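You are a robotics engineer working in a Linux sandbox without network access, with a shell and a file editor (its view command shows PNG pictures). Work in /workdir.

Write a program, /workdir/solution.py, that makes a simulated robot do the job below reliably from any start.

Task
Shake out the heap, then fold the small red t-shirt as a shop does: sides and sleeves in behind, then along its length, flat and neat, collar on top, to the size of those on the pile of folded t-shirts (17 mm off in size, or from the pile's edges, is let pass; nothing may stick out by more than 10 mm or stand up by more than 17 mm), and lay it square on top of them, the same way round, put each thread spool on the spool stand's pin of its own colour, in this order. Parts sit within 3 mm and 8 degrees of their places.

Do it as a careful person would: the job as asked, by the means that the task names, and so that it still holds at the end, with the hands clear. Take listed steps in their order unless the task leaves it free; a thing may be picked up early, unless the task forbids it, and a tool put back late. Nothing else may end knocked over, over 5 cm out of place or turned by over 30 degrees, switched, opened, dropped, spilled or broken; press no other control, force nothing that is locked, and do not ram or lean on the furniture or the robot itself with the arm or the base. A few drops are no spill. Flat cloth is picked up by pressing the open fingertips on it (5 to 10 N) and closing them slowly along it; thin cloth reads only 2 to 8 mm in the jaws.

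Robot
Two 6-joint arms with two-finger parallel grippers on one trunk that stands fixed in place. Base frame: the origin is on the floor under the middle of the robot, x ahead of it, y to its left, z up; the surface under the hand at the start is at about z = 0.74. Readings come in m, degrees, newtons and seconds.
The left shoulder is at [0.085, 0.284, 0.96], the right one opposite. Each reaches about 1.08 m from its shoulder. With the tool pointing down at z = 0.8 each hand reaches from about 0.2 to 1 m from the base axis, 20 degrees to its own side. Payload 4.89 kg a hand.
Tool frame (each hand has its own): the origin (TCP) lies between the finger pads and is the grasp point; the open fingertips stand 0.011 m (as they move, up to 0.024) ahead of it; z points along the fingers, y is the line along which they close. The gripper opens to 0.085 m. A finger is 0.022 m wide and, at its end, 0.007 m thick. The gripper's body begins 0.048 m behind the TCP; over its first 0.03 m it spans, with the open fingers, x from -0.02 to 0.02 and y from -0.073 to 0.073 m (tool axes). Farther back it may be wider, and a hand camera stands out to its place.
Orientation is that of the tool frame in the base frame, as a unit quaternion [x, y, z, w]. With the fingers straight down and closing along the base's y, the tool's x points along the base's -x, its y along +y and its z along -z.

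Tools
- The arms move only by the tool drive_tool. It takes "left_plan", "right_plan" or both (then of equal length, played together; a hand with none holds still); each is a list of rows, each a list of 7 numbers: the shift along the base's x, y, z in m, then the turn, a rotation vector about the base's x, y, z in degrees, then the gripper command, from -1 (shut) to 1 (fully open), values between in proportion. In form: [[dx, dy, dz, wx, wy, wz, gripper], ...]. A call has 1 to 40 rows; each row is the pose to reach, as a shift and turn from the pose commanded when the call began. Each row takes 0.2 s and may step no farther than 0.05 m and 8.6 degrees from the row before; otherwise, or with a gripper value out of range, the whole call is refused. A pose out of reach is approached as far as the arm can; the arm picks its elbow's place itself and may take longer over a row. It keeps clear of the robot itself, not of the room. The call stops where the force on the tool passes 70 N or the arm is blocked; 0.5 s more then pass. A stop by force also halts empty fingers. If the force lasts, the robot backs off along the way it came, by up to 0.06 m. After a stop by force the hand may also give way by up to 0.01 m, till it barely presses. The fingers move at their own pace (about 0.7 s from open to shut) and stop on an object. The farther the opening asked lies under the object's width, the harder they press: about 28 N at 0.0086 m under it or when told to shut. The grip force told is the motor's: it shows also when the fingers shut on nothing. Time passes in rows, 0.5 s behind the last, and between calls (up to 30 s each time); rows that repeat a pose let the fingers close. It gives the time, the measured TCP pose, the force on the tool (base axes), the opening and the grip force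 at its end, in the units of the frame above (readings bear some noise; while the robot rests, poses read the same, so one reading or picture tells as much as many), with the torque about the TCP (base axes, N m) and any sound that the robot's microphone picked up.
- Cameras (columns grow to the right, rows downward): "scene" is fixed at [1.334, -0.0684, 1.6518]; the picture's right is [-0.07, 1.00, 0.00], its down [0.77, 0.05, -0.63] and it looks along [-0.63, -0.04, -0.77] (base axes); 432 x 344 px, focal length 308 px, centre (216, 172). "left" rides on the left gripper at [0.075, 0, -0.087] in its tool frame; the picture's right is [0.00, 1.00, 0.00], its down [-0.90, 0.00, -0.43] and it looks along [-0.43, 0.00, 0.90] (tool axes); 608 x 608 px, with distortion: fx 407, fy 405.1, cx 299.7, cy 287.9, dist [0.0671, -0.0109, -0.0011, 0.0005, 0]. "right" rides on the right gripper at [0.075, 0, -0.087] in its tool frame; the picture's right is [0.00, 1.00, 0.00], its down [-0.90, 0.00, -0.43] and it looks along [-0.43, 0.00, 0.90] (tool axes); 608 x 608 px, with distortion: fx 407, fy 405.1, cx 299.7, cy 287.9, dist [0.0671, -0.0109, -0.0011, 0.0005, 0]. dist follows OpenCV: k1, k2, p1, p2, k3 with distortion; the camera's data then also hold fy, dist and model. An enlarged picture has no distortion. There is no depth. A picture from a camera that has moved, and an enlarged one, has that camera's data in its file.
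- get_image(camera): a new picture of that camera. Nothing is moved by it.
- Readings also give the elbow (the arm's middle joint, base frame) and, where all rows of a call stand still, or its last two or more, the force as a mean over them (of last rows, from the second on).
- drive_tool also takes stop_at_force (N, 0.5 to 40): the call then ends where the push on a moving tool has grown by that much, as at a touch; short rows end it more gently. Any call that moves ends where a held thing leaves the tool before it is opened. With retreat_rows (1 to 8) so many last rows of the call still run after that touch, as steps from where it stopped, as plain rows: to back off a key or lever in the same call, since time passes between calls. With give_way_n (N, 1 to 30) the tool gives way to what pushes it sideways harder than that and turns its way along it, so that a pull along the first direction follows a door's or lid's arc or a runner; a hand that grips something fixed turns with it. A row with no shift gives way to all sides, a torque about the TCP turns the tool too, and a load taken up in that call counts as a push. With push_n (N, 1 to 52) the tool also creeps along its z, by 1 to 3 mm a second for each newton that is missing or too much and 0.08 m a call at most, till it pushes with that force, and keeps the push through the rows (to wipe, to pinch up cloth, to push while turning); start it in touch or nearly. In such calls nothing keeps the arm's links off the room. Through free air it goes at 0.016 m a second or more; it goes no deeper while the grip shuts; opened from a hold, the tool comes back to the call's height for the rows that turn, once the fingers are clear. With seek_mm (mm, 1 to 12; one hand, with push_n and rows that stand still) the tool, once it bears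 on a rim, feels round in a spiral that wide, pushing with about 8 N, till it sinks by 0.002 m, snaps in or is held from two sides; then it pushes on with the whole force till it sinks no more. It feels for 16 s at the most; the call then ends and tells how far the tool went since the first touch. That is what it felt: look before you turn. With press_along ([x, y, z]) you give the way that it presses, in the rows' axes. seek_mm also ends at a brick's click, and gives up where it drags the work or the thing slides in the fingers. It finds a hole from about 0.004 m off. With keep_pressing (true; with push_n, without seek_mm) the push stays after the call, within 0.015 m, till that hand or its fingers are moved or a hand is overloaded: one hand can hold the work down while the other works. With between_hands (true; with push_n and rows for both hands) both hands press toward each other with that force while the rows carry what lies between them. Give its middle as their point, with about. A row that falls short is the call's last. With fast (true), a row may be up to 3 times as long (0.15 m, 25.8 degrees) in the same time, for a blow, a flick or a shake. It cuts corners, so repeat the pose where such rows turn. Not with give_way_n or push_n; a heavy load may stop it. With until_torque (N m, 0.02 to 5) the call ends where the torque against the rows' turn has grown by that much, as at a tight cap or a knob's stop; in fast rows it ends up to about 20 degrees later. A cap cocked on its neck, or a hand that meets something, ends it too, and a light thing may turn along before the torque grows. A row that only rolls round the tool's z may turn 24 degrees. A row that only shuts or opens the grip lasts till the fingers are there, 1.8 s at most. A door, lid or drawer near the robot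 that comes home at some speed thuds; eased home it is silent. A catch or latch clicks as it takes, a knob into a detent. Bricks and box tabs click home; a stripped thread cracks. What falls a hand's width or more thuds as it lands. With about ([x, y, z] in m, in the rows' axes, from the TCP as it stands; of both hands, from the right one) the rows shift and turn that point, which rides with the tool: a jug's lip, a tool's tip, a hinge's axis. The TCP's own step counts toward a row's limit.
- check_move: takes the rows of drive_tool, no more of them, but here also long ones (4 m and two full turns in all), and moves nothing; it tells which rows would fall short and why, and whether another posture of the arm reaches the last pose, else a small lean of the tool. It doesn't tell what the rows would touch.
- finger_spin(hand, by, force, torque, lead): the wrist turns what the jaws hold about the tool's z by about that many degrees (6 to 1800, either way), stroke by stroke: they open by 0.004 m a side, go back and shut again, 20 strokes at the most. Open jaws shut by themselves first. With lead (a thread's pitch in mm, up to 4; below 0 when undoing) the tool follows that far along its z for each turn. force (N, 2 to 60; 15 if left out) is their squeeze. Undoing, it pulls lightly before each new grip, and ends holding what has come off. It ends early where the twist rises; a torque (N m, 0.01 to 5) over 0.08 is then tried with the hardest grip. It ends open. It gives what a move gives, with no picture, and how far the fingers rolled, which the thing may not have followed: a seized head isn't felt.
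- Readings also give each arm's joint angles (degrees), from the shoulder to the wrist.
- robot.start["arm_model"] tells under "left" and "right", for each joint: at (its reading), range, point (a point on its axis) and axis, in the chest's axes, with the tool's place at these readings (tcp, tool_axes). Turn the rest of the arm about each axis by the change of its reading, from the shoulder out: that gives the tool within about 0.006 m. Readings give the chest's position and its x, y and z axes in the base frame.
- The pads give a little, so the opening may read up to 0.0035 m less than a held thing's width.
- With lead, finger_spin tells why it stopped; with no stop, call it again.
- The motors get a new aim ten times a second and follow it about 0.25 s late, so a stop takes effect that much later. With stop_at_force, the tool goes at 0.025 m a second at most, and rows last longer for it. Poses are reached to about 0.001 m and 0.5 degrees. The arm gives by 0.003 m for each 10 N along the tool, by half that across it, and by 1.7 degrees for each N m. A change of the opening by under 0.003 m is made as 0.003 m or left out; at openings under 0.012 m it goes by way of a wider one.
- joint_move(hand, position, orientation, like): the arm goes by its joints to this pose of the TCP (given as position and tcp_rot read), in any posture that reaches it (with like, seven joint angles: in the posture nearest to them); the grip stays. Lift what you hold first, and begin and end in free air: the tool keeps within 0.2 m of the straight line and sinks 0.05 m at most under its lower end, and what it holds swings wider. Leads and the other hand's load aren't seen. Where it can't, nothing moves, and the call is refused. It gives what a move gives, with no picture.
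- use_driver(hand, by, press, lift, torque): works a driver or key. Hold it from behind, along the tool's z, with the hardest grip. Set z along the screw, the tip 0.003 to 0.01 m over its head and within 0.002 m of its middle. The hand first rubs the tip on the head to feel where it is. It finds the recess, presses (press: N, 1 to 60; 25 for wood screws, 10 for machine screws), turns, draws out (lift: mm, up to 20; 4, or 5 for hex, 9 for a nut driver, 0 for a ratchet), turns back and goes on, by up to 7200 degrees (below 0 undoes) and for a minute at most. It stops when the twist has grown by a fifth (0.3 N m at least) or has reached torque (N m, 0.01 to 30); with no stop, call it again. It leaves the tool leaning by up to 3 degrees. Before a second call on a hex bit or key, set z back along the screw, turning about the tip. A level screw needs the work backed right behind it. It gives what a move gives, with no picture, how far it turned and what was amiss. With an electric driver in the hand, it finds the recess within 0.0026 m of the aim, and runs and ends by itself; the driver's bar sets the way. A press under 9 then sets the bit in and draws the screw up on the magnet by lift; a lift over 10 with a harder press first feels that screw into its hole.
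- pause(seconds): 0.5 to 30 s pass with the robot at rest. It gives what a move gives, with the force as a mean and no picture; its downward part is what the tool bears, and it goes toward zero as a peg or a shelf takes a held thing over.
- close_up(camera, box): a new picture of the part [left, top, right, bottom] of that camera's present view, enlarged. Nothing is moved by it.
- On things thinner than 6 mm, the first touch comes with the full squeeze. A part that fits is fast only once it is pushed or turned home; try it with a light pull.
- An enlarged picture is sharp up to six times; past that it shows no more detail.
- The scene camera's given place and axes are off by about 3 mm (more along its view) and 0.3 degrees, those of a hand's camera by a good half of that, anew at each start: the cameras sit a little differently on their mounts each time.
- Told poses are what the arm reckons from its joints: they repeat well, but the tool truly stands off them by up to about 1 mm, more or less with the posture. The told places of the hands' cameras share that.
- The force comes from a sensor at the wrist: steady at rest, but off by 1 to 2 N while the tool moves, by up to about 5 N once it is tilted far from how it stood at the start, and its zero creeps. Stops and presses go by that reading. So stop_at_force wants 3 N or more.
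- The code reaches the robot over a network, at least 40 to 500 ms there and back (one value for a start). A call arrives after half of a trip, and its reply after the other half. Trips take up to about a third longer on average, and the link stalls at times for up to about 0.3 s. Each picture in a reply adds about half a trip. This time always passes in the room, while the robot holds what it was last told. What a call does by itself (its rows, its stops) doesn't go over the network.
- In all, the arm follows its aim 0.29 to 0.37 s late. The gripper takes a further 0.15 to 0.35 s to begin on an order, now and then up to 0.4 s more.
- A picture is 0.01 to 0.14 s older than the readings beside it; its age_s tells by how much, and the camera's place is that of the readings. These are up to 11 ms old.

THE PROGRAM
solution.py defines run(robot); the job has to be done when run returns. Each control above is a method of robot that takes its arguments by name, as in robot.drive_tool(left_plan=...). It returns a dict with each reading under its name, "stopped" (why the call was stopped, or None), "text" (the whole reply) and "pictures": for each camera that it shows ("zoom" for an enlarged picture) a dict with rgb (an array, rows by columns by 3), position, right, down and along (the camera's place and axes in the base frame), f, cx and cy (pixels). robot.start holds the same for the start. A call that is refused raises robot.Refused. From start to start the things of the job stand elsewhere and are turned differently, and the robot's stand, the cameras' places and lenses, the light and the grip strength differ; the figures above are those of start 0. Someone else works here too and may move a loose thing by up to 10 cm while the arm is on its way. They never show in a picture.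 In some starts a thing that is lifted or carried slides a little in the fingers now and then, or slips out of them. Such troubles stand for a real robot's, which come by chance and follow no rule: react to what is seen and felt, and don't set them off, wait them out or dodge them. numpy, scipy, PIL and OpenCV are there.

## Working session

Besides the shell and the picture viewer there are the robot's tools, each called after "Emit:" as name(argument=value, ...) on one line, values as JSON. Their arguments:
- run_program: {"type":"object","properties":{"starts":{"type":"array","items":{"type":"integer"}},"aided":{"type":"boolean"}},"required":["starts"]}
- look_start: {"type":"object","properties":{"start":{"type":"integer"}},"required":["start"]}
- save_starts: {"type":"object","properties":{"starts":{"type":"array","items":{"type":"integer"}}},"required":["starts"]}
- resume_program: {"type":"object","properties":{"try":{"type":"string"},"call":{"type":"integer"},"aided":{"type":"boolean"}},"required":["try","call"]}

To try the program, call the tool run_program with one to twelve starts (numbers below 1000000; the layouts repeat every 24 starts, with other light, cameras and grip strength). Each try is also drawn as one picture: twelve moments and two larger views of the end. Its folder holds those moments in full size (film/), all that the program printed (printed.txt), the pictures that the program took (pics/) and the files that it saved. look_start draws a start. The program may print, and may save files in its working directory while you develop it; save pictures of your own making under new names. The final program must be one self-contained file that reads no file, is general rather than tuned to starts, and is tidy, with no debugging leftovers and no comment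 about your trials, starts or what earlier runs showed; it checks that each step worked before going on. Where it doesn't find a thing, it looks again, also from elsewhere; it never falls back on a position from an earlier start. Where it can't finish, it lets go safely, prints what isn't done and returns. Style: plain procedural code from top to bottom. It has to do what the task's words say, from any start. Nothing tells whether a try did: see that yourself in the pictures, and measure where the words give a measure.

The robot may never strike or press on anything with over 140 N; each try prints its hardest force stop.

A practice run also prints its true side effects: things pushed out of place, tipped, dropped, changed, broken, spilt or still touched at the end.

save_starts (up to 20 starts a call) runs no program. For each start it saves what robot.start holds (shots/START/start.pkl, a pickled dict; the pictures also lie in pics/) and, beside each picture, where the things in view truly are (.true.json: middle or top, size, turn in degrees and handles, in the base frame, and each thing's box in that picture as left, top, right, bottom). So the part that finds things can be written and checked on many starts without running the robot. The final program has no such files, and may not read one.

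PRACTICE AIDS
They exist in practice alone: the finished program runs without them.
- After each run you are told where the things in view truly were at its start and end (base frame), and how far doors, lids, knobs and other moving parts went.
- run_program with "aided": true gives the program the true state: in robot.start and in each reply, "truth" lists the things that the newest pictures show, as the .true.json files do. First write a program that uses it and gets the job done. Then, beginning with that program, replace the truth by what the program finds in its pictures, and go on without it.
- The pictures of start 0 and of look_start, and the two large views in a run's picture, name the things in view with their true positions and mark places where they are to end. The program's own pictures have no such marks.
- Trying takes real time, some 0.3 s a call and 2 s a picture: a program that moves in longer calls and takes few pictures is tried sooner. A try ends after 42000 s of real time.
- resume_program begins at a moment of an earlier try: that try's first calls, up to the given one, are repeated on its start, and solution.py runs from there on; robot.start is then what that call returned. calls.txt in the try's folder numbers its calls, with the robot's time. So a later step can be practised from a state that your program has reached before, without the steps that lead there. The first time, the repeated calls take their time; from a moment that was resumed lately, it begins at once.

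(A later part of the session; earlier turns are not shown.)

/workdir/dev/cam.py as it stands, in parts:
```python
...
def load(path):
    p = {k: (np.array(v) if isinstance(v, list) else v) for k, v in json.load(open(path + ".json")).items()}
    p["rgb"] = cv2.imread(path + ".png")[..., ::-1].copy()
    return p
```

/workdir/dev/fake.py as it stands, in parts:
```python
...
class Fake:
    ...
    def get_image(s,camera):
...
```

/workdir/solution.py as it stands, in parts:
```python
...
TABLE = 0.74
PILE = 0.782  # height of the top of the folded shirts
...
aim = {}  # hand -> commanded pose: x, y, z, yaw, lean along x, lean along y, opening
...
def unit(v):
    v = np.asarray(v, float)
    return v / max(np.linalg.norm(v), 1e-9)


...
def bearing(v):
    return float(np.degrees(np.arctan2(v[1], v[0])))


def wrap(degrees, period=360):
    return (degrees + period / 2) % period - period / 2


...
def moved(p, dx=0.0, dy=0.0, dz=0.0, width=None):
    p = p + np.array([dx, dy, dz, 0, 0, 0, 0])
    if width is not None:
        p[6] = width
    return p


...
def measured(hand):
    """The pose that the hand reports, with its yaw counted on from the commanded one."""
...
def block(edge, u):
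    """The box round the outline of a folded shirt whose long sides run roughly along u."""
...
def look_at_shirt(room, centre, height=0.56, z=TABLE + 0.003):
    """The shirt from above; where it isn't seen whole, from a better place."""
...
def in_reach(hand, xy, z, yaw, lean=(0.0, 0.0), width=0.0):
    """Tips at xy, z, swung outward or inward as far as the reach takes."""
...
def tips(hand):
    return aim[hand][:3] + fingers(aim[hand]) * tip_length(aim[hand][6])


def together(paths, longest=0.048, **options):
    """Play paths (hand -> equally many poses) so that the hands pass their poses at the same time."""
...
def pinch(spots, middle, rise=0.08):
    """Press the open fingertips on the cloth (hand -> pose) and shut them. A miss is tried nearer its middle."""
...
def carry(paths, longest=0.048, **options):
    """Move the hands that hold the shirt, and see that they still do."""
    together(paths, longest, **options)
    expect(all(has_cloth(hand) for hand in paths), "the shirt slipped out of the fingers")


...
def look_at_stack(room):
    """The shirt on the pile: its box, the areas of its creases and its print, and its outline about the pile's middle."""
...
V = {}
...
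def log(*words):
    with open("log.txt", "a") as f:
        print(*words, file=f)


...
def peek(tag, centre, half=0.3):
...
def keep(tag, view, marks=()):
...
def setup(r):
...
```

View /workdir/view/m19.png

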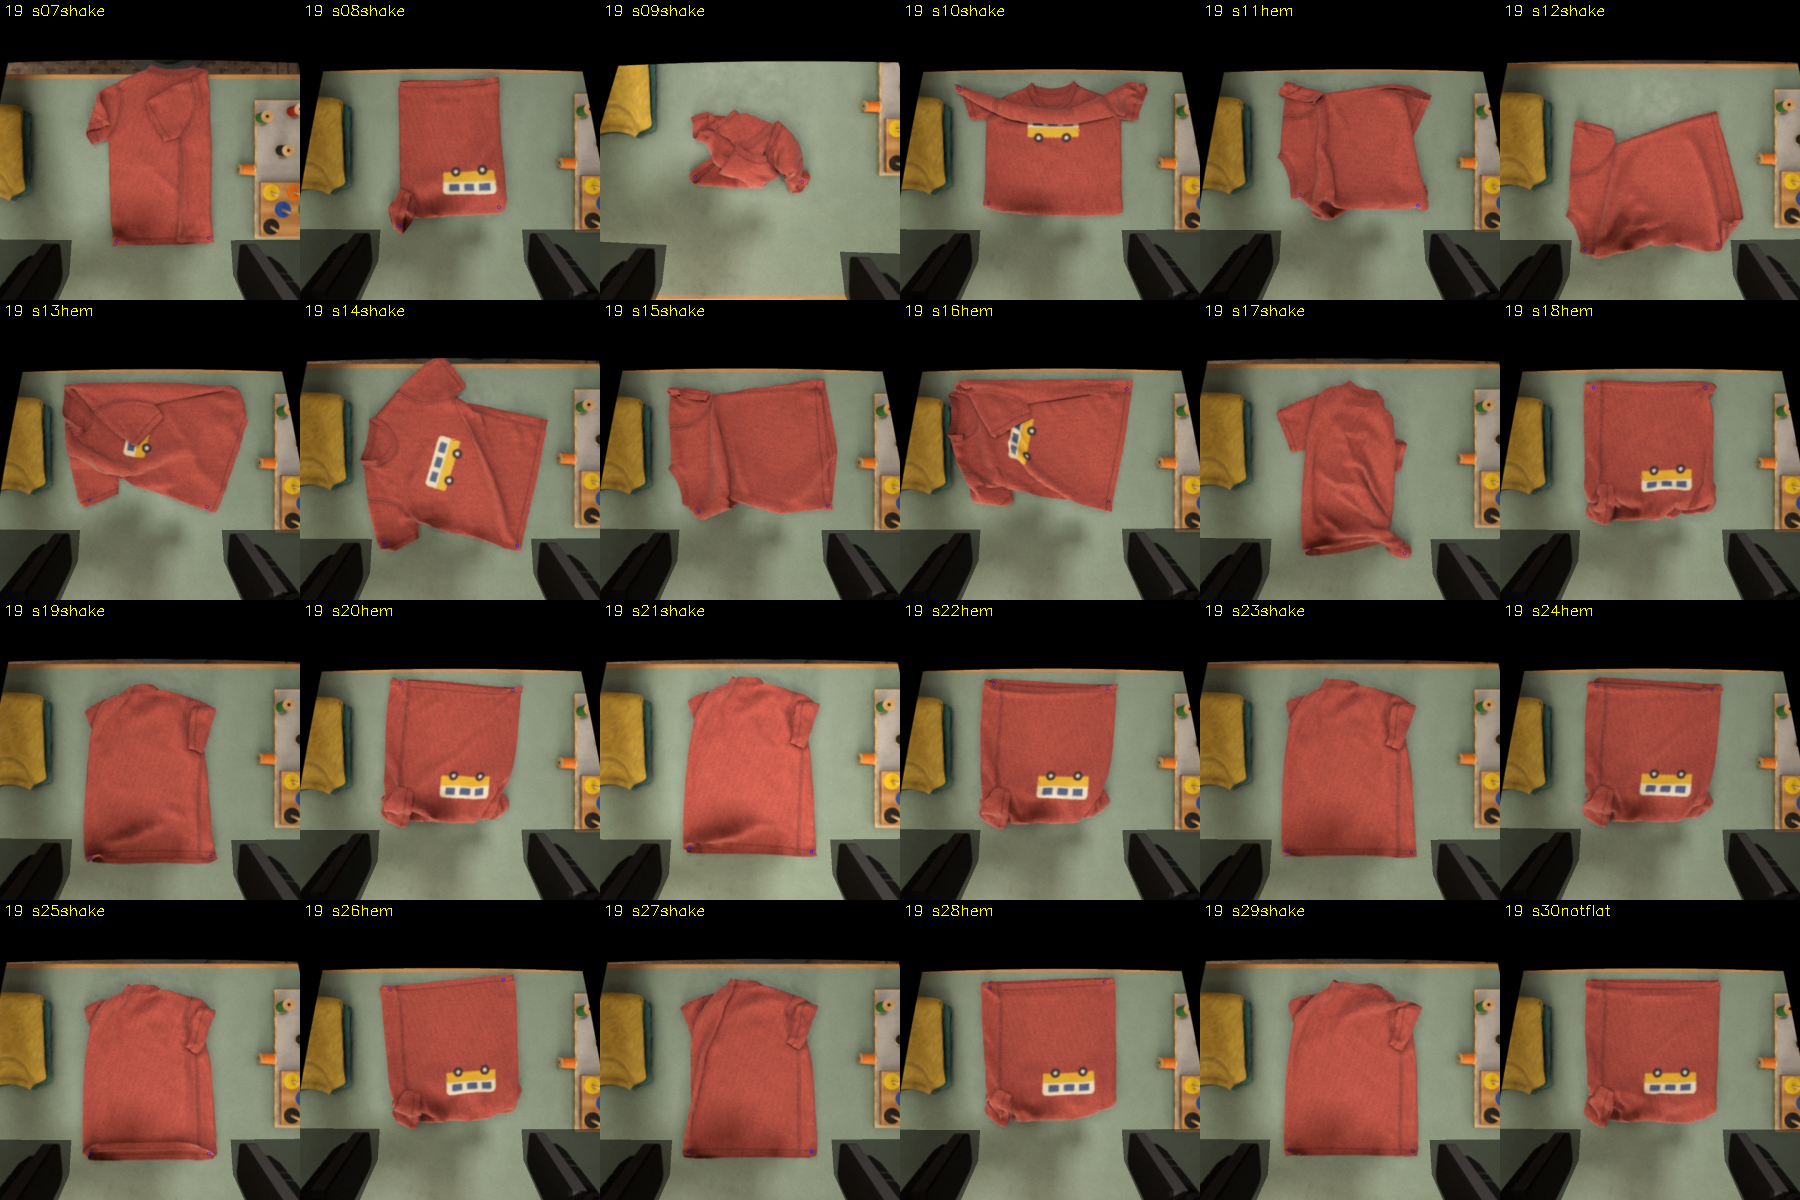

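View /workdir/view/m23.png

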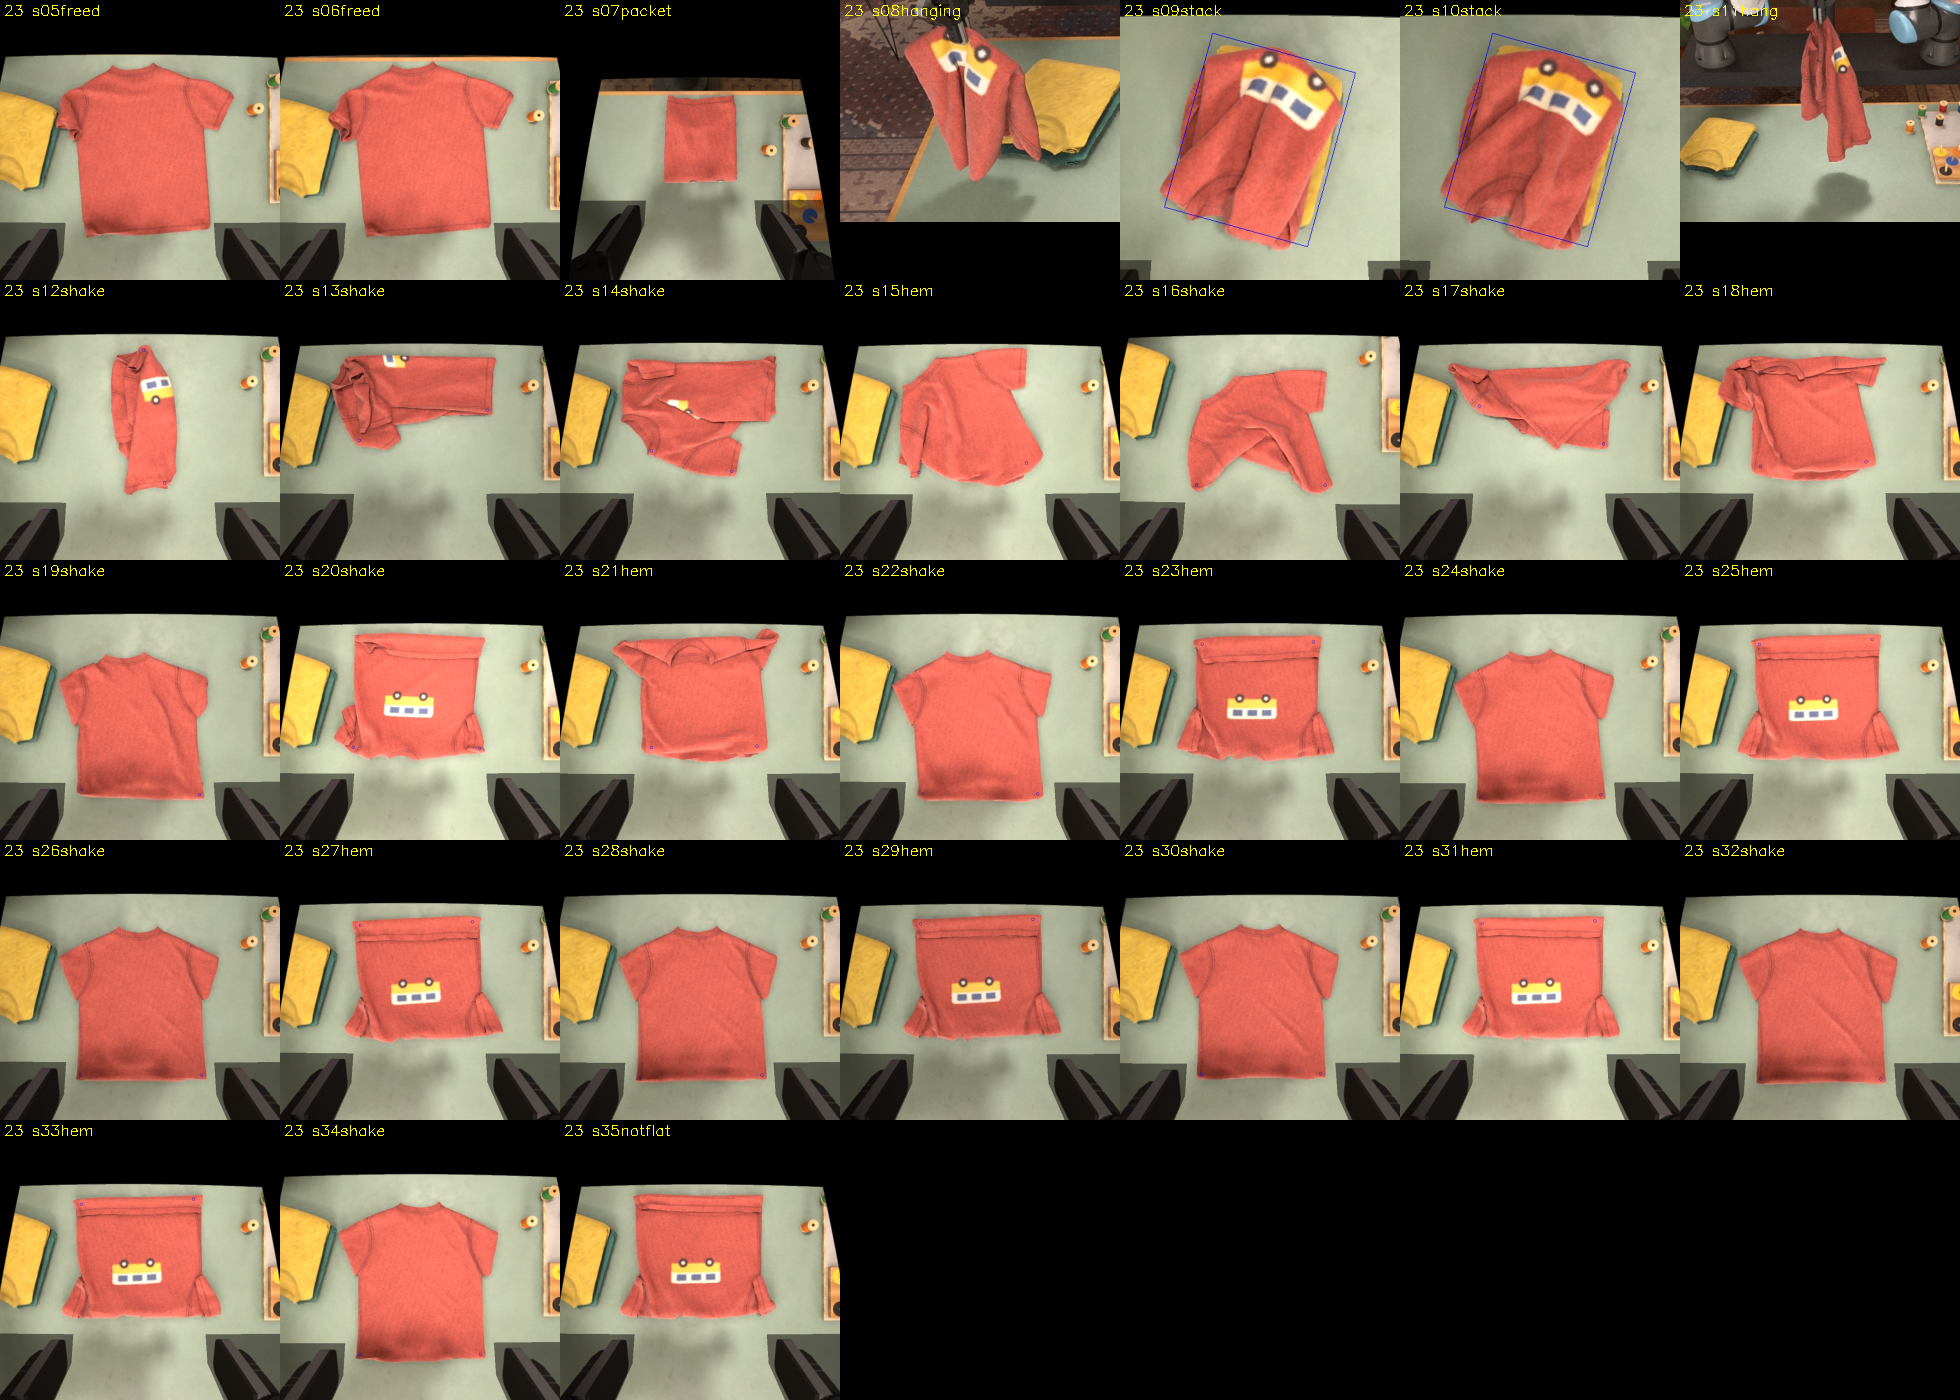

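```bash
cd /workdir; for s in 23 18 6 22; do echo == $s; grep -n -B4 -A4 "^packet" runs/021_start$s/log.txt | grep -v TRUTH | cut -c1-150 | head -12; done; sed -n 1,8p runs/021_start23/calls.txt; cat dev/e11_body.py; cat dev/res.sh; python3 - <<'E'
import json
p=json.load(open('dev/piles.json')); print(p)
E
```

```text
== 23
139-#97 drive_tool t=246.8 real=40 rows=4 l[0.2938, 0.1576, 0.8588] w=0.0164 F=[0.0, 0.1, -0.9] r[0.2916, 0.0231, 0.8618] w=0.0164 F=[-0.3, 0.1, 0.6] 
140-#98 drive_tool t=251.6 real=4 rows=16 l[0.4502, 0.4566, 1.0494] w=0.0850 F=[-0.2, -0.5, 0.2] r[0.4609, 0.0888, 1.0581] w=0.0846 F=[-0.2, 0.1, -0.6
141-#99 get_image t=None real=1 {'camera': 'right'}
143:packet [ 0.2281  0.1886 -0.7239  0.0399]
144-#100 drive_tool t=254.7 real=2 rows=10 r[0.5631, -0.337, 1.0794] w=0.0846 F=[-0.1, 0.8, 0.1] 
145-#101 get_image t=None real=1 {'camera': 'right'}
147-#102 drive_tool t=258.5 real=3 rows=10 l[0.4499, 0.4569, 1.0494] w=0.0850 F=[0.1, -0.4, 0.0] r[0.4604, 0.0886, 1.0589] w=0.0846 F=[0.0, 0.2, 0.0] 
== 18
120-#83 drive_tool t=225.8 real=35 rows=4 l[0.4521, 0.0478, 0.8624] w=0.0156 F=[-0.2, 0.8, -1.1] r[0.4448, -0.08, 0.8624] w=0.0160 F=[1.1, -1.1, 0.5] 
121-#84 drive_tool t=229.7 real=5 rows=16 l[0.4503, 0.3039, 1.0501] w=0.0847 F=[-0.1, -0.1, -0.3] r[0.6198, -0.0173, 1.0591] w=0.0853 F=[-0.2, 0.9, 0.
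122-#85 get_image t=None real=1 {'camera': 'right'}
124:packet [ 0.22    0.189  -0.0022  0.0401]
125-#86 drive_tool t=232.8 real=2 rows=11 r[0.6675, -0.4853, 1.0793] w=0.0853 F=[-0.3, 1.3, 0.3] 
126-#87 get_image t=None real=1 {'camera': 'right'}
128-#88 drive_tool t=236.1 real=3 rows=11 l[0.4502, 0.3043, 1.0499] w=0.0847 F=[0.3, -0.4, -0.1] r[0.6239, -0.0165, 1.0587] w=0.0853 F=[-0.5, 1.2, 0.0
== 6
120-#83 drive_tool t=228.9 real=48 rows=4 l[0.4324, 0.0145, 0.8614] w=0.0155 F=[-0.2, -0.4, -0.9] r[0.425, -0.1211, 0.8616] w=0.0159 F=[-0.3, 0.7, -0.
121-#84 drive_tool t=233.1 real=4 rows=16 l[0.4507, 0.3268, 1.0494] w=0.0851 F=[0.3, -0.1, 0.1] r[0.5999, -0.0528, 1.058] w=0.0851 F=[-0.3, 0.6, 0.1] 
122-#85 get_image t=None real=1 {'camera': 'right'}
124:packet [ 0.2254  0.1852 -0.8072  0.0405]
125-#86 drive_tool t=236.6 real=3 rows=10 r[0.6916, -0.4662, 1.0783] w=0.0851 F=[-0.4, 1.3, 0.1] 
126-#87 get_image t=None real=1 {'camera': 'right'}
128-#88 drive_tool t=240.0 real=3 rows=10 l[0.4505, 0.3271, 1.0494] w=0.0851 F=[0.4, 0.1, -0.8] r[0.5941, -0.0528, 1.0583] w=0.0851 F=[0.1, 0.0, 0.0] 
== 22
120-#83 drive_tool t=233.8 real=43 rows=4 l[0.4306, 0.1623, 0.8616] w=0.0160 F=[1.0, 0.3, 0.9] r[0.4334, 0.0238, 0.8622] w=0.0160 F=[0.4, -0.3, -1.1] 
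121-#84 drive_tool t=238.0 real=6 rows=16 l[0.4501, 0.378, 1.0499] w=0.0851 F=[-0.7, -0.7, 0.3] r[0.6039, 0.0861, 1.0592] w=0.0851 F=[0.6, -0.7, -0.6]
122-#85 get_image t=None real=1 {'camera': 'right'}
124:packet [ 0.2232  0.1869 -0.7218  0.0396]
125-#86 drive_tool t=241.7 real=3 rows=11 r[0.6387, -0.4032, 1.0794] w=0.0851 F=[0.5, 0.1, -0.4] 
126-#87 get_image t=None real=1 {'camera': 'right'}
128-#88 drive_tool t=246.3 real=3 rows=11 l[0.45, 0.3783, 1.0499] w=0.0851 F=[-0.3, -0.2, -0.4] r[0.6039, 0.0875, 1.0589] w=0.0851 F=[0.8, -0.1, -1.0]
1 0.1 s get_image
2 1.8 s drive_tool
3 3.3 s drive_tool
4 3.4 s get_image
5 7.2 s drive_tool
6 7.3 s get_image
7 13.3 s drive_tool
8 13.4 s get_image
def truth_on_pile(tag, pile):
    robot.get_image(camera="scene")
    t = true_shirt()
    f = lambda p: (int(round((np.array(p[:2]) - pile["centre"]) @ pile["u"] * 1000)), int(round((np.array(p[:2]) - pile["centre"]) @ pile["v"] * 1000)))
    log("TRUE", tag, "top", round((t["top_z"] - PILE) * 1000), "neck", f(t["neck"]), "corners", sorted(f(c) for c in t["corners"]), "hem", [f(c) for c in t["own_corners"][:2]])
    c = sorted(f(c) for c in t["corners"])
    return bearing(np.add(c[2], c[3]) / 4 + np.array(f(t["neck"])) / 2 - [-105, 0])


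def report(tag, room):
    pile = room["stack"]
    s = look_at_shirt(room, room["pile"], 0.44, PILE + 0.015)
    box = block(s["edge"], pile["u"])
    d = box["centre"] - pile["centre"]
    log("RESULT", tag, "off", np.round([d @ pile["u"] * 1000, d @ pile["v"] * 1000, wrap(bearing(box["u"]) - bearing(pile["u"]))], 1), "size", np.round([box["length"] * 1000, box["width"] * 1000]))
    truth_on_pile(tag, pile)
    v = top_view(s["pic"], pile["centre"], 0.17, PILE + 0.015, 0.0008)
    R = pile["centre"] + np.array([[a * pile["length"] / 2, b * pile["width"] / 2] for a, b in ((1, 1), (1, -1), (-1, -1), (-1, 1))]) @ np.array([pile["u"], pile["v"]])
    v["rgb"] = v["rgb"].copy()
    cv2.polylines(v["rgb"], [((R - v["origin"]) / v["res"])[:, ::-1].astype(np.int32)], True, (0, 0, 255))
    keep(tag, v)
    return s, box


def save_pic(tag, pic, **more):
    import pickle
    pickle.dump((dict(pic), more), open("p_%s.pkl" % tag, "wb"))


def scene_zoom(pile):
    pic = robot.start["pictures"]["scene"]
    c = np.array([*pile["centre"], PILE])
    uv = project(pic, c)
    r = 0.19 * pic["f"] / ((c - pic["position"]) @ pic["along"])
    box = [max(0, uv[0] - r), max(0, uv[1] - r), min(432, uv[0] + r), min(344, uv[1] + r)]
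    return robot.close_up(camera="scene", box=[int(b) for b in box])["pictures"]["zoom"]


from numpy import array
_ROOMS = {1: {'low': array([ 0.38 , -0.748]), 'high': array([1.056, 0.428]), 'heap': array([ 0.90221975, -0.48988563]), 'pile': array([ 0.53579859, -0.53577688]), 'rest': array([0.45      , 0.25332623, 1.05      , 0.        , 0.        ,
       0.        , 0.085     ]), 'near': np.float64(0.378), 'right': np.float64(-0.43067376574251764), 'left': np.float64(0.055326234257482405), 'collar': array([ 0.403     , -0.19467377]), 'stack': {'centre': array([ 0.53579859, -0.53577688]), 'u': array([ 0.97898013, -0.20395566]), 'v': array([0.20395566, 0.97898013]), 'length': np.float64(0.21961786356222013), 'width': np.float64(0.18062195646590096)}}, 2: {'low': array([ 0.28 , -0.544]), 'high': array([0.952, 0.624]), 'heap': array([ 0.80074875, -0.33923921]), 'pile': array([ 0.49105865, -0.36040251]), 'rest': array([0.45      , 0.43211865, 1.05      , 0.        , 0.        ,
       0.        , 0.085     ]), 'near': np.float64(0.2799999999999999), 'right': np.float64(-0.27188134896359795), 'left': np.float64(0.298118651036402), 'collar': array([0.345     , 0.01311865]), 'stack': {'centre': array([ 0.49105865, -0.36040251]), 'u': array([ 0.9972487 , -0.07412853]), 'v': array([0.07412853, 0.9972487 ]), 'length': np.float64(0.22034443821949817), 'width': np.float64(0.18151320836894733)}}, 4: {'low': array([ 0.392, -0.98 ]), 'high': array([1.06 , 0.448]), 'heap': array([ 0.87340279, -0.41323766]), 'pile': array([ 0.55898941, -0.50336776]), 'rest': array([0.45      , 0.30522982, 1.05      , 0.        , 0.        ,
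       0.        , 0.085     ]), 'near': np.float64(0.38199999999999995), 'right': np.float64(-0.4067701789747834), 'left': np.float64(0.10722982102521661), 'collar': array([ 0.407     , -0.14977018]), 'stack': {'centre': array([ 0.55898941, -0.50336776]), 'u': array([ 0.9883443 , -0.15223514]), 'v': array([0.15223514, 0.9883443 ]), 'length': np.float64(0.21819218621627212), 'width': np.float64(0.17882722637607135)}}, 5: {'low': array([ 0.284, -0.544]), 'high': array([0.96 , 0.632]), 'heap': array([ 0.80010575, -0.32095842]), 'pile': array([ 0.51830778, -0.33983706]), 'rest': array([0.45      , 0.45763741, 1.05      , 0.        , 0.        ,
       0.        , 0.085     ]), 'near': np.float64(0.27999999999999997), 'right': np.float64(-0.24036259240598076), 'left': np.float64(0.25163740759401926), 'collar': array([0.345     , 0.00163741]), 'stack': {'centre': array([ 0.51830778, -0.33983706]), 'u': array([0.98529325, 0.17087189]), 'v': array([-0.17087189,  0.98529325]), 'length': np.float64(0.2163782940160861), 'width': np.float64(0.1777855252841266)}}, 7: {'low': array([ 0.28 , -0.648]), 'high': array([0.956, 0.52 ]), 'heap': array([ 0.7818692 , -0.46865313]), 'pile': array([ 0.44492687, -0.44846921]), 'rest': array([0.45      , 0.34308547, 1.05      , 0.        , 0.        ,
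       0.        , 0.085     ]), 'near': np.float64(0.27599999999999997), 'right': np.float64(-0.3429145321976726), 'left': np.float64(0.14108546780232745), 'collar': array([ 0.345     , -0.10891453]), 'stack': {'centre': array([ 0.44492687, -0.44846921]), 'u': array([ 0.96493119, -0.26250294]), 'v': array([0.26250294, 0.96493119]), 'length': np.float64(0.21964946719256184), 'width': np.float64(0.18029170129301292)}}, 9: {'low': array([ 0.34 , -0.796]), 'high': array([1.012, 0.38 ]), 'heap': array([ 0.86019882, -0.63314013]), 'pile': array([ 0.52002606, -0.60881862]), 'rest': array([0.45 , 0.25 , 1.05 , 0.   , 0.   , 0.   , 0.085]), 'near': np.float64(0.33), 'right': np.float64(-0.49025291102315877), 'left': np.float64(-0.00825291102315872), 'collar': array([ 0.355     , -0.25825291]), 'stack': {'centre': array([ 0.52002606, -0.60881862]), 'u': array([0.90899243, 0.41681262]), 'v': array([-0.41681262,  0.90899243]), 'length': np.float64(0.2179949890832335), 'width': np.float64(0.17976815818841696)}}, 10: {'low': array([ 0.384, -0.6  ]), 'high': array([1.056, 0.572]), 'heap': array([ 0.91925848, -0.41396299]), 'pile': array([ 0.5751402 , -0.36637249]), 'rest': array([0.45      , 0.41731402, 1.05      , 0.        , 0.        ,
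       0.        , 0.085     ]), 'near': np.float64(0.37800000000000006), 'right': np.float64(-0.27268597742523737), 'left': np.float64(0.19531402257476266), 'collar': array([ 0.403     , -0.05468598]), 'stack': {'centre': array([ 0.5751402 , -0.36637249]), 'u': array([0.98890337, 0.14856017]), 'v': array([-0.14856017,  0.98890337]), 'length': np.float64(0.2195545213306302), 'width': np.float64(0.1804216006643778)}}, 13: {'low': array([ 0.432, -0.552]), 'high': array([1.112, 0.628]), 'heap': array([ 0.93183315, -0.28423514]), 'pile': array([ 0.65390776, -0.31617214]), 'rest': array([0.45      , 0.46679046, 1.05      , 0.        , 0.        ,
       0.        , 0.085     ]), 'near': np.float64(0.428), 'right': np.float64(-0.2032095414710714), 'left': np.float64(0.30479045852892855), 'collar': array([0.453     , 0.05079046]), 'stack': {'centre': array([ 0.65390776, -0.31617214]), 'u': array([ 0.87869624, -0.47738131]), 'v': array([0.47738131, 0.87869624]), 'length': np.float64(0.21851733312332133), 'width': np.float64(0.1799019161010016)}}, 20: {'low': array([ 0.256, -0.9  ]), 'high': array([0.928, 0.272]), 'heap': array([ 0.77162646, -0.73862119]), 'pile': array([ 0.38809207, -0.68805589]), 'rest': array([0.45 , 0.25 , 1.05 , 0.   , 0.   , 0.   , 0.085]), 'near': np.float64(0.23000000000000004), 'right': np.float64(-0.584342772768321), 'left': np.float64(-0.09234277276832092), 'collar': array([ 0.345     , -0.34234277]), 'stack': {'centre': array([ 0.38809207, -0.68805589]), 'u': array([0.9686022 , 0.24861571]), 'v': array([-0.24861571,  0.9686022 ]), 'length': np.float64(0.21816236215531054), 'width': np.float64(0.17968863911379462)}}}

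def lay(pile, turn=0.0):
    u = along(bearing(pile["u"]) + turn)
    way = [(0.27, 0.255, 0)] * V["wait"] + [(0.27, 0.215, 6), (0.22, 0.195, 12), (0.17, 0.16, 18), (0.125, 0.12, 23), (0.08, 0.075, 29),
           (0.04, 0.04, 35), (0.015, 0.022, 35), (0, 0.016, 35)]
    if V.get("J"):
        A = V["J"]
        way = [(A, 0.22, 0)] * V["wait"] + [(A, 0.175, 8), (A - 0.05, 0.145, 15), (A - 0.1, 0.11, 22), (A - 0.15, 0.075, 30), (A - 0.2, 0.045, 38), (A - 0.25, 0.03, 40), (0.1, 0.025, 40), (0, 0.018, 38)]
    return [in_reach("right", pile["centre"] - (0.108 - V["deep"]) * pile["u"] + ahead * u, PILE + height, wrap(bearing(u), 180) - 90, lean * u)
            for ahead, height, lean in way]


def run(r):
    r.start.setdefault("chest position", [0, 0, 0.96])
    first = dict(r.start)
    r.start["pictures"] = r.get_image(camera="scene")["pictures"]
    setup(r)
    V.update(VARIANT)
    truth = robot.get_image(camera="scene")["truth"]
    ys = [x for x in truth if "yellow" in x["name"] and "shirt" in x["name"]]
    pic = r.start["pictures"]["scene"]
    seen = find_table_pile(pic)
    L = min(_ROOMS, key=lambda k: np.linalg.norm(_ROOMS[k]["pile"] - seen))
    log("seen", seen, _ROOMS[L]["pile"])
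    room = _ROOMS[L]
    pile = room["stack"]
    log("VARIANT", L, V)
    packet = look_at_shirt(room, measured("right")[:2], 0.42, TABLE + 0.012)
    box = block(packet["edge"], np.array([-1.0, 0]))
    u, v = box["u"], box["v"]
    a, b = (packet["points"] - box["centre"]) @ u, (packet["points"] - box["centre"]) @ v
    spot = box["centre"] + (np.percentile(a, 0.5) + V["deep"]) * u + b.mean() * v
    yaw = wrap(bearing(u), 180) - 90
    w = V["open"]
    grip = in_reach("right", spot, TABLE + 0.006, yaw, V["lean"] * u, w)
    grip[2] += w / 2 * np.sin(np.radians(abs(grip[4:6] @ u))) - 0.003 - 0.011 * np.sin(np.radians(np.hypot(*grip[4:6])))
    pinch({"right": grip}, box["centre"])
    peek("Dheld", (*tips("right")[:2], 0.78), 0.15)
    path = lay(pile)
    lift = [in_reach("right", spot + 0.05 * u, TABLE + 0.12, yaw, 15 * u), in_reach("right", spot + 0.12 * u, PILE + 0.25, yaw)]
    carry({"right": lift + path[:V["wait"]]}, V["step"], fast=V["step"] > 0.05)
    peek("Ehang", (*tips("right")[:2], 0.92), 0.2)
    if V.get("J"):
        carry({"right": path[V["wait"]:-3]})
        peek("Fdrag", (*(tips("right")[:2] + 0.08 * pile["u"]), 0.78), 0.2)
        carry({"right": path[-3:]})
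    else:
        carry({"right": path[V["wait"]:]})
    p, u = aim["right"], pile["u"]
    together({"right": [moved(p, width=0.03), moved(p, *-0.035 * u, 0.006, 0.03), moved(p, *-0.05 * u, 0.08, 0.03)]})
    s, box = report("Glaid", room)


def find_table_pile(pic):
    view = top_view(pic, (0.65, -0.5), np.array([0.35, 0.4]), PILE, 0.004, hand=False)
    return view["xy"][largest(yellow_mask(view), view, 0.03)].mean(0)
cd /workdir; for d in $(ls -d runs/0* | tail -$1); do echo $d; grep -E "^(VARIANT|RESULT|TRUE|held|SHORT|SPOILED|PUSH)" $d/log.txt | cut -c1-220; done
{'0': [0.664, -0.458, 0], '1': [0.537, -0.536, -13], '2': [0.492, -0.361, -5], '3': [0.771, -0.403, 9], '4': [0.559, -0.503, -10], '5': [0.52, -0.34, 9], '6': [0.64, -0.462, -7], '7': [0.449, -0.45, -18], '8': [0.666, -0.422, -17], '9': [0.52, -0.608, 24], '10': [0.577, -0.367, 8], '11': [0.65, -0.409, -2], '12': [0.627, -0.501, -6], '13': [0.655, -0.317, -29], '14': [0.546, -0.47, 10], '15': [0.689, -0.467, -23], '16': [0.646, -0.43, -16], '17': [0.486, -0.348, 1], '18': [0.628, -0.486, 8], '19': [0.615, -0.47, 0], '20': [0.39, -0.686, 14], '21': [0.602, -0.411, 13], '22': [0.585, -0.403, 5], '23': [0.51, -0.337, -17]}
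```

```bash
cd /workdir; sed -n 98p runs/021_start23/calls.txt
cat > dev/rs.py <<'E'
# rs.py BODY "variant" run_start:call ...   -> solution.py for resume
import sys,re,subprocess
body,variant,moments=sys.argv[1],sys.argv[2],sys.argv[3:]
rooms=[]
for m in moments:
    d,call=m.split(':')
    txt=open(f'runs/{d}/log.txt').read()
    room=re.search(r'^room (\{.*?\}\})$',txt,re.S|re.M).group(1)
    t=float(open(f'runs/{d}/calls.txt').read().split('\n')[int(call)-1].split()[1])
    rooms.append(f'({t}, "{m}", {room})')
src=''.join(open(f'dev/{n}.py').read() for n in ('p0','p1','p2','p3','p4','p5','harness'))
src+=f'\nfrom numpy import array\n_ROOMS = [{",".join(rooms)}]\nVARIANT = dict({variant})\n'
src+='''
def run(r):
    r.start.setdefault("chest position", [0, 0, 0.96])
    r.start["pictures"] = r.get_image(camera="scene")["pictures"]
    setup(r)
    t, name, room = min(_ROOMS, key=lambda x: abs(x[0] - r.start["time_s"]))
    V.update(VARIANT)
    V.update(VARIANT.get("by", {}).get(name, {}))
    log("VARIANT", name, V)
    try:
        body(room)
    except Stuck as why:
        log("SPOILED", why)
'''
src+=open(f'dev/{body}.py').read()
open('solution.py','w').write(src)
import ast; ast.parse(src)
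E
cat > dev/e12.py <<'E'

def body(room):
    packet = look_at_shirt(room, measured("right")[:2], 0.42, TABLE + 0.012)
    pile = room["stack"]
    box = block(packet["edge"], np.array([-1.0, 0.0]))
    u, v = box["u"], box["v"]
    side = V["side"]  # +1: the corner at +y
    a, b = (packet["points"] - box["centre"]) @ u, (packet["points"] - box["centre"]) @ v
    ga, gb = np.percentile(a, 0.5) + V["a"], box["width"] / 2 - V["b"]
    spot = box["centre"] + ga * u + (b.mean() - side * gb) * v
    d = unit(packet["points"].mean(0) - spot)
    keep("Cpacket", packet, [spot, packet["points"].mean(0)])
    yaw = wrap(bearing(d) - 180) - 90
    w = V.get("open", 0.055)
    grip = in_reach("right", spot, TABLE + 0.006, yaw, 22 * d, w)
    grip[2] += w / 2 * np.sin(np.radians(abs(grip[4:6] @ d))) - 0.003 - 0.011 * np.sin(np.radians(np.hypot(*grip[4:6])))
    pinch({"right": grip}, box["centre"])
    peek("Dheld", (*tips("right")[:2], 0.78), 0.15)
    hang = ((packet["edge"] - spot) @ d).max()
    k = hang / 0.21
    lift = [in_reach("right", spot + 0.05 * k * d, TABLE + 0.12 * k, yaw, 15 * d), in_reach("right", spot + 0.12 * k * d, PILE + hang + 0.05, yaw)]
    e = (d @ u) * pile["u"] - (d @ v) * pile["v"]
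    end = pile["centre"] + (ga + 0.004) * pile["u"] + side * gb * pile["v"]
    log("VARIANT hang", hang, bearing(d), bearing(e), ga, gb)
    way = [(0.27, 0.25, 0)] * 3 + [(0.27, 0.215, 6), (0.22, 0.195, 12), (0.17, 0.16, 18), (0.125, 0.12, 23), (0.08, 0.075, 29),
                                   (0.04, 0.04, 35), (0.015, 0.022, 35), (0, 0.016, 35)]
    path = [in_reach("right", end + ahead * k * e, PILE + 0.016 + (height - 0.016) * k, bearing(e) - 90, lean * e) for ahead, height, lean in way]
    carry({"right": lift})
    peek("Elift", (*tips("right")[:2], 0.92), 0.2)
    carry({"right": path[:3]})
    peek("Fhang", (*tips("right")[:2], 0.92), 0.2)
    carry({"right": path[3:]})
    p = aim["right"]
    together({"right": [moved(p, width=0.03), moved(p, *-0.035 * e, 0.006, 0.03), moved(p, *-0.05 * e, 0.08, 0.03)]})
    stack = look_at_stack(room)
    peek("Gend", (*pile["centre"], 0.79), 0.2)
E
python3 dev/rs.py e12 "side=-1,a=0.019,b=0.017" 021_start23:98 021_start18:84 021_start6:84 021_start22:84
```

```text
98 251.6 s drive_tool
```

Emit:
resume_program(try="021_start23", call=98, aided=true)

```text
start 23: the program ran to its end; ended at 280 s after 18 calls; force stops 0; side effects: none; picture: runs/022_start23/film.png
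truly, at the start (base frame, m): small red t-shirt middle [0.815, -0.32, 0.772], its own corners (two of the hem, then the upper outer ends) [[0.736, -0.323, 0.741], [0.809, -0.316, 0.741], [0.862, -0.42, 0.741], [0.762, -0.242, 0.741]], the middle of its top edge [0.899, -0.344, 0.745], 21% lying open; red thread spool middle [0.342, 0.384, 0.767], turned 179.0 degrees; orange thread spool middle [0.432, 0.261, 0.758], turned -168.0 degrees; yellow thread spool middle [0.423, 0.446, 0.767], turned 90.0 degrees; green thread spool middle [0.362, 0.31, 0.767], turned 7.0 degrees; blue thread spool middle [0.346, 0.446, 0.767], turned 119.0 degrees; purple thread spool middle [0.501, 0.451, 0.767], turned -118.0 degrees; black thread spool middle [0.413, 0.359, 0.767], turned -105.0 degrees; spool stand middle [0.597, 0.39, 0.77], turned -90.0 degrees; grey sewing board middle [0.505, 0.39, 0.744], turned -90.0 degrees; folded t-shirt middle [0.51, -0.337, 0.771], turned -107.0 degrees
truly, at the end (base frame, m): small red t-shirt middle [0.512, -0.299, 0.787], its own corners (two of the hem, then the upper outer ends) [[0.647, -0.251, 0.742], [0.583, -0.361, 0.797], [0.509, -0.269, 0.795], [0.591, -0.176, 0.741]], the middle of its top edge [0.604, -0.312, 0.794], 32% lying open; red thread spool middle [0.342, 0.384, 0.767], turned 179.0 degrees; orange thread spool middle [0.432, 0.261, 0.758], turned -168.0 degrees; yellow thread spool middle [0.423, 0.446, 0.767], turned 90.0 degrees; green thread spool middle [0.362, 0.31, 0.767], turned 7.0 degrees; blue thread spool middle [0.346, 0.446, 0.767], turned 119.0 degrees; purple thread spool middle [0.501, 0.451, 0.767], turned -118.0 degrees; black thread spool middle [0.413, 0.359, 0.767], turned -105.0 degrees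; folded t-shirt middle [0.51, -0.337, 0.771], turned -107.0 degrees; grey sewing board middle [0.505, 0.39, 0.744], turned -90.0 degrees; folded t-shirt middle [0.52, -0.336, 0.75], turned -109.0 degrees; spool stand middle [0.597, 0.39, 0.77], turned -90.0 degrees
truly, parts that move: white pizza box left lid wing turns from 90 (shut) to 0 (open) degrees: 0 at the start, 0 to 0 on the way, 0 at the end
```

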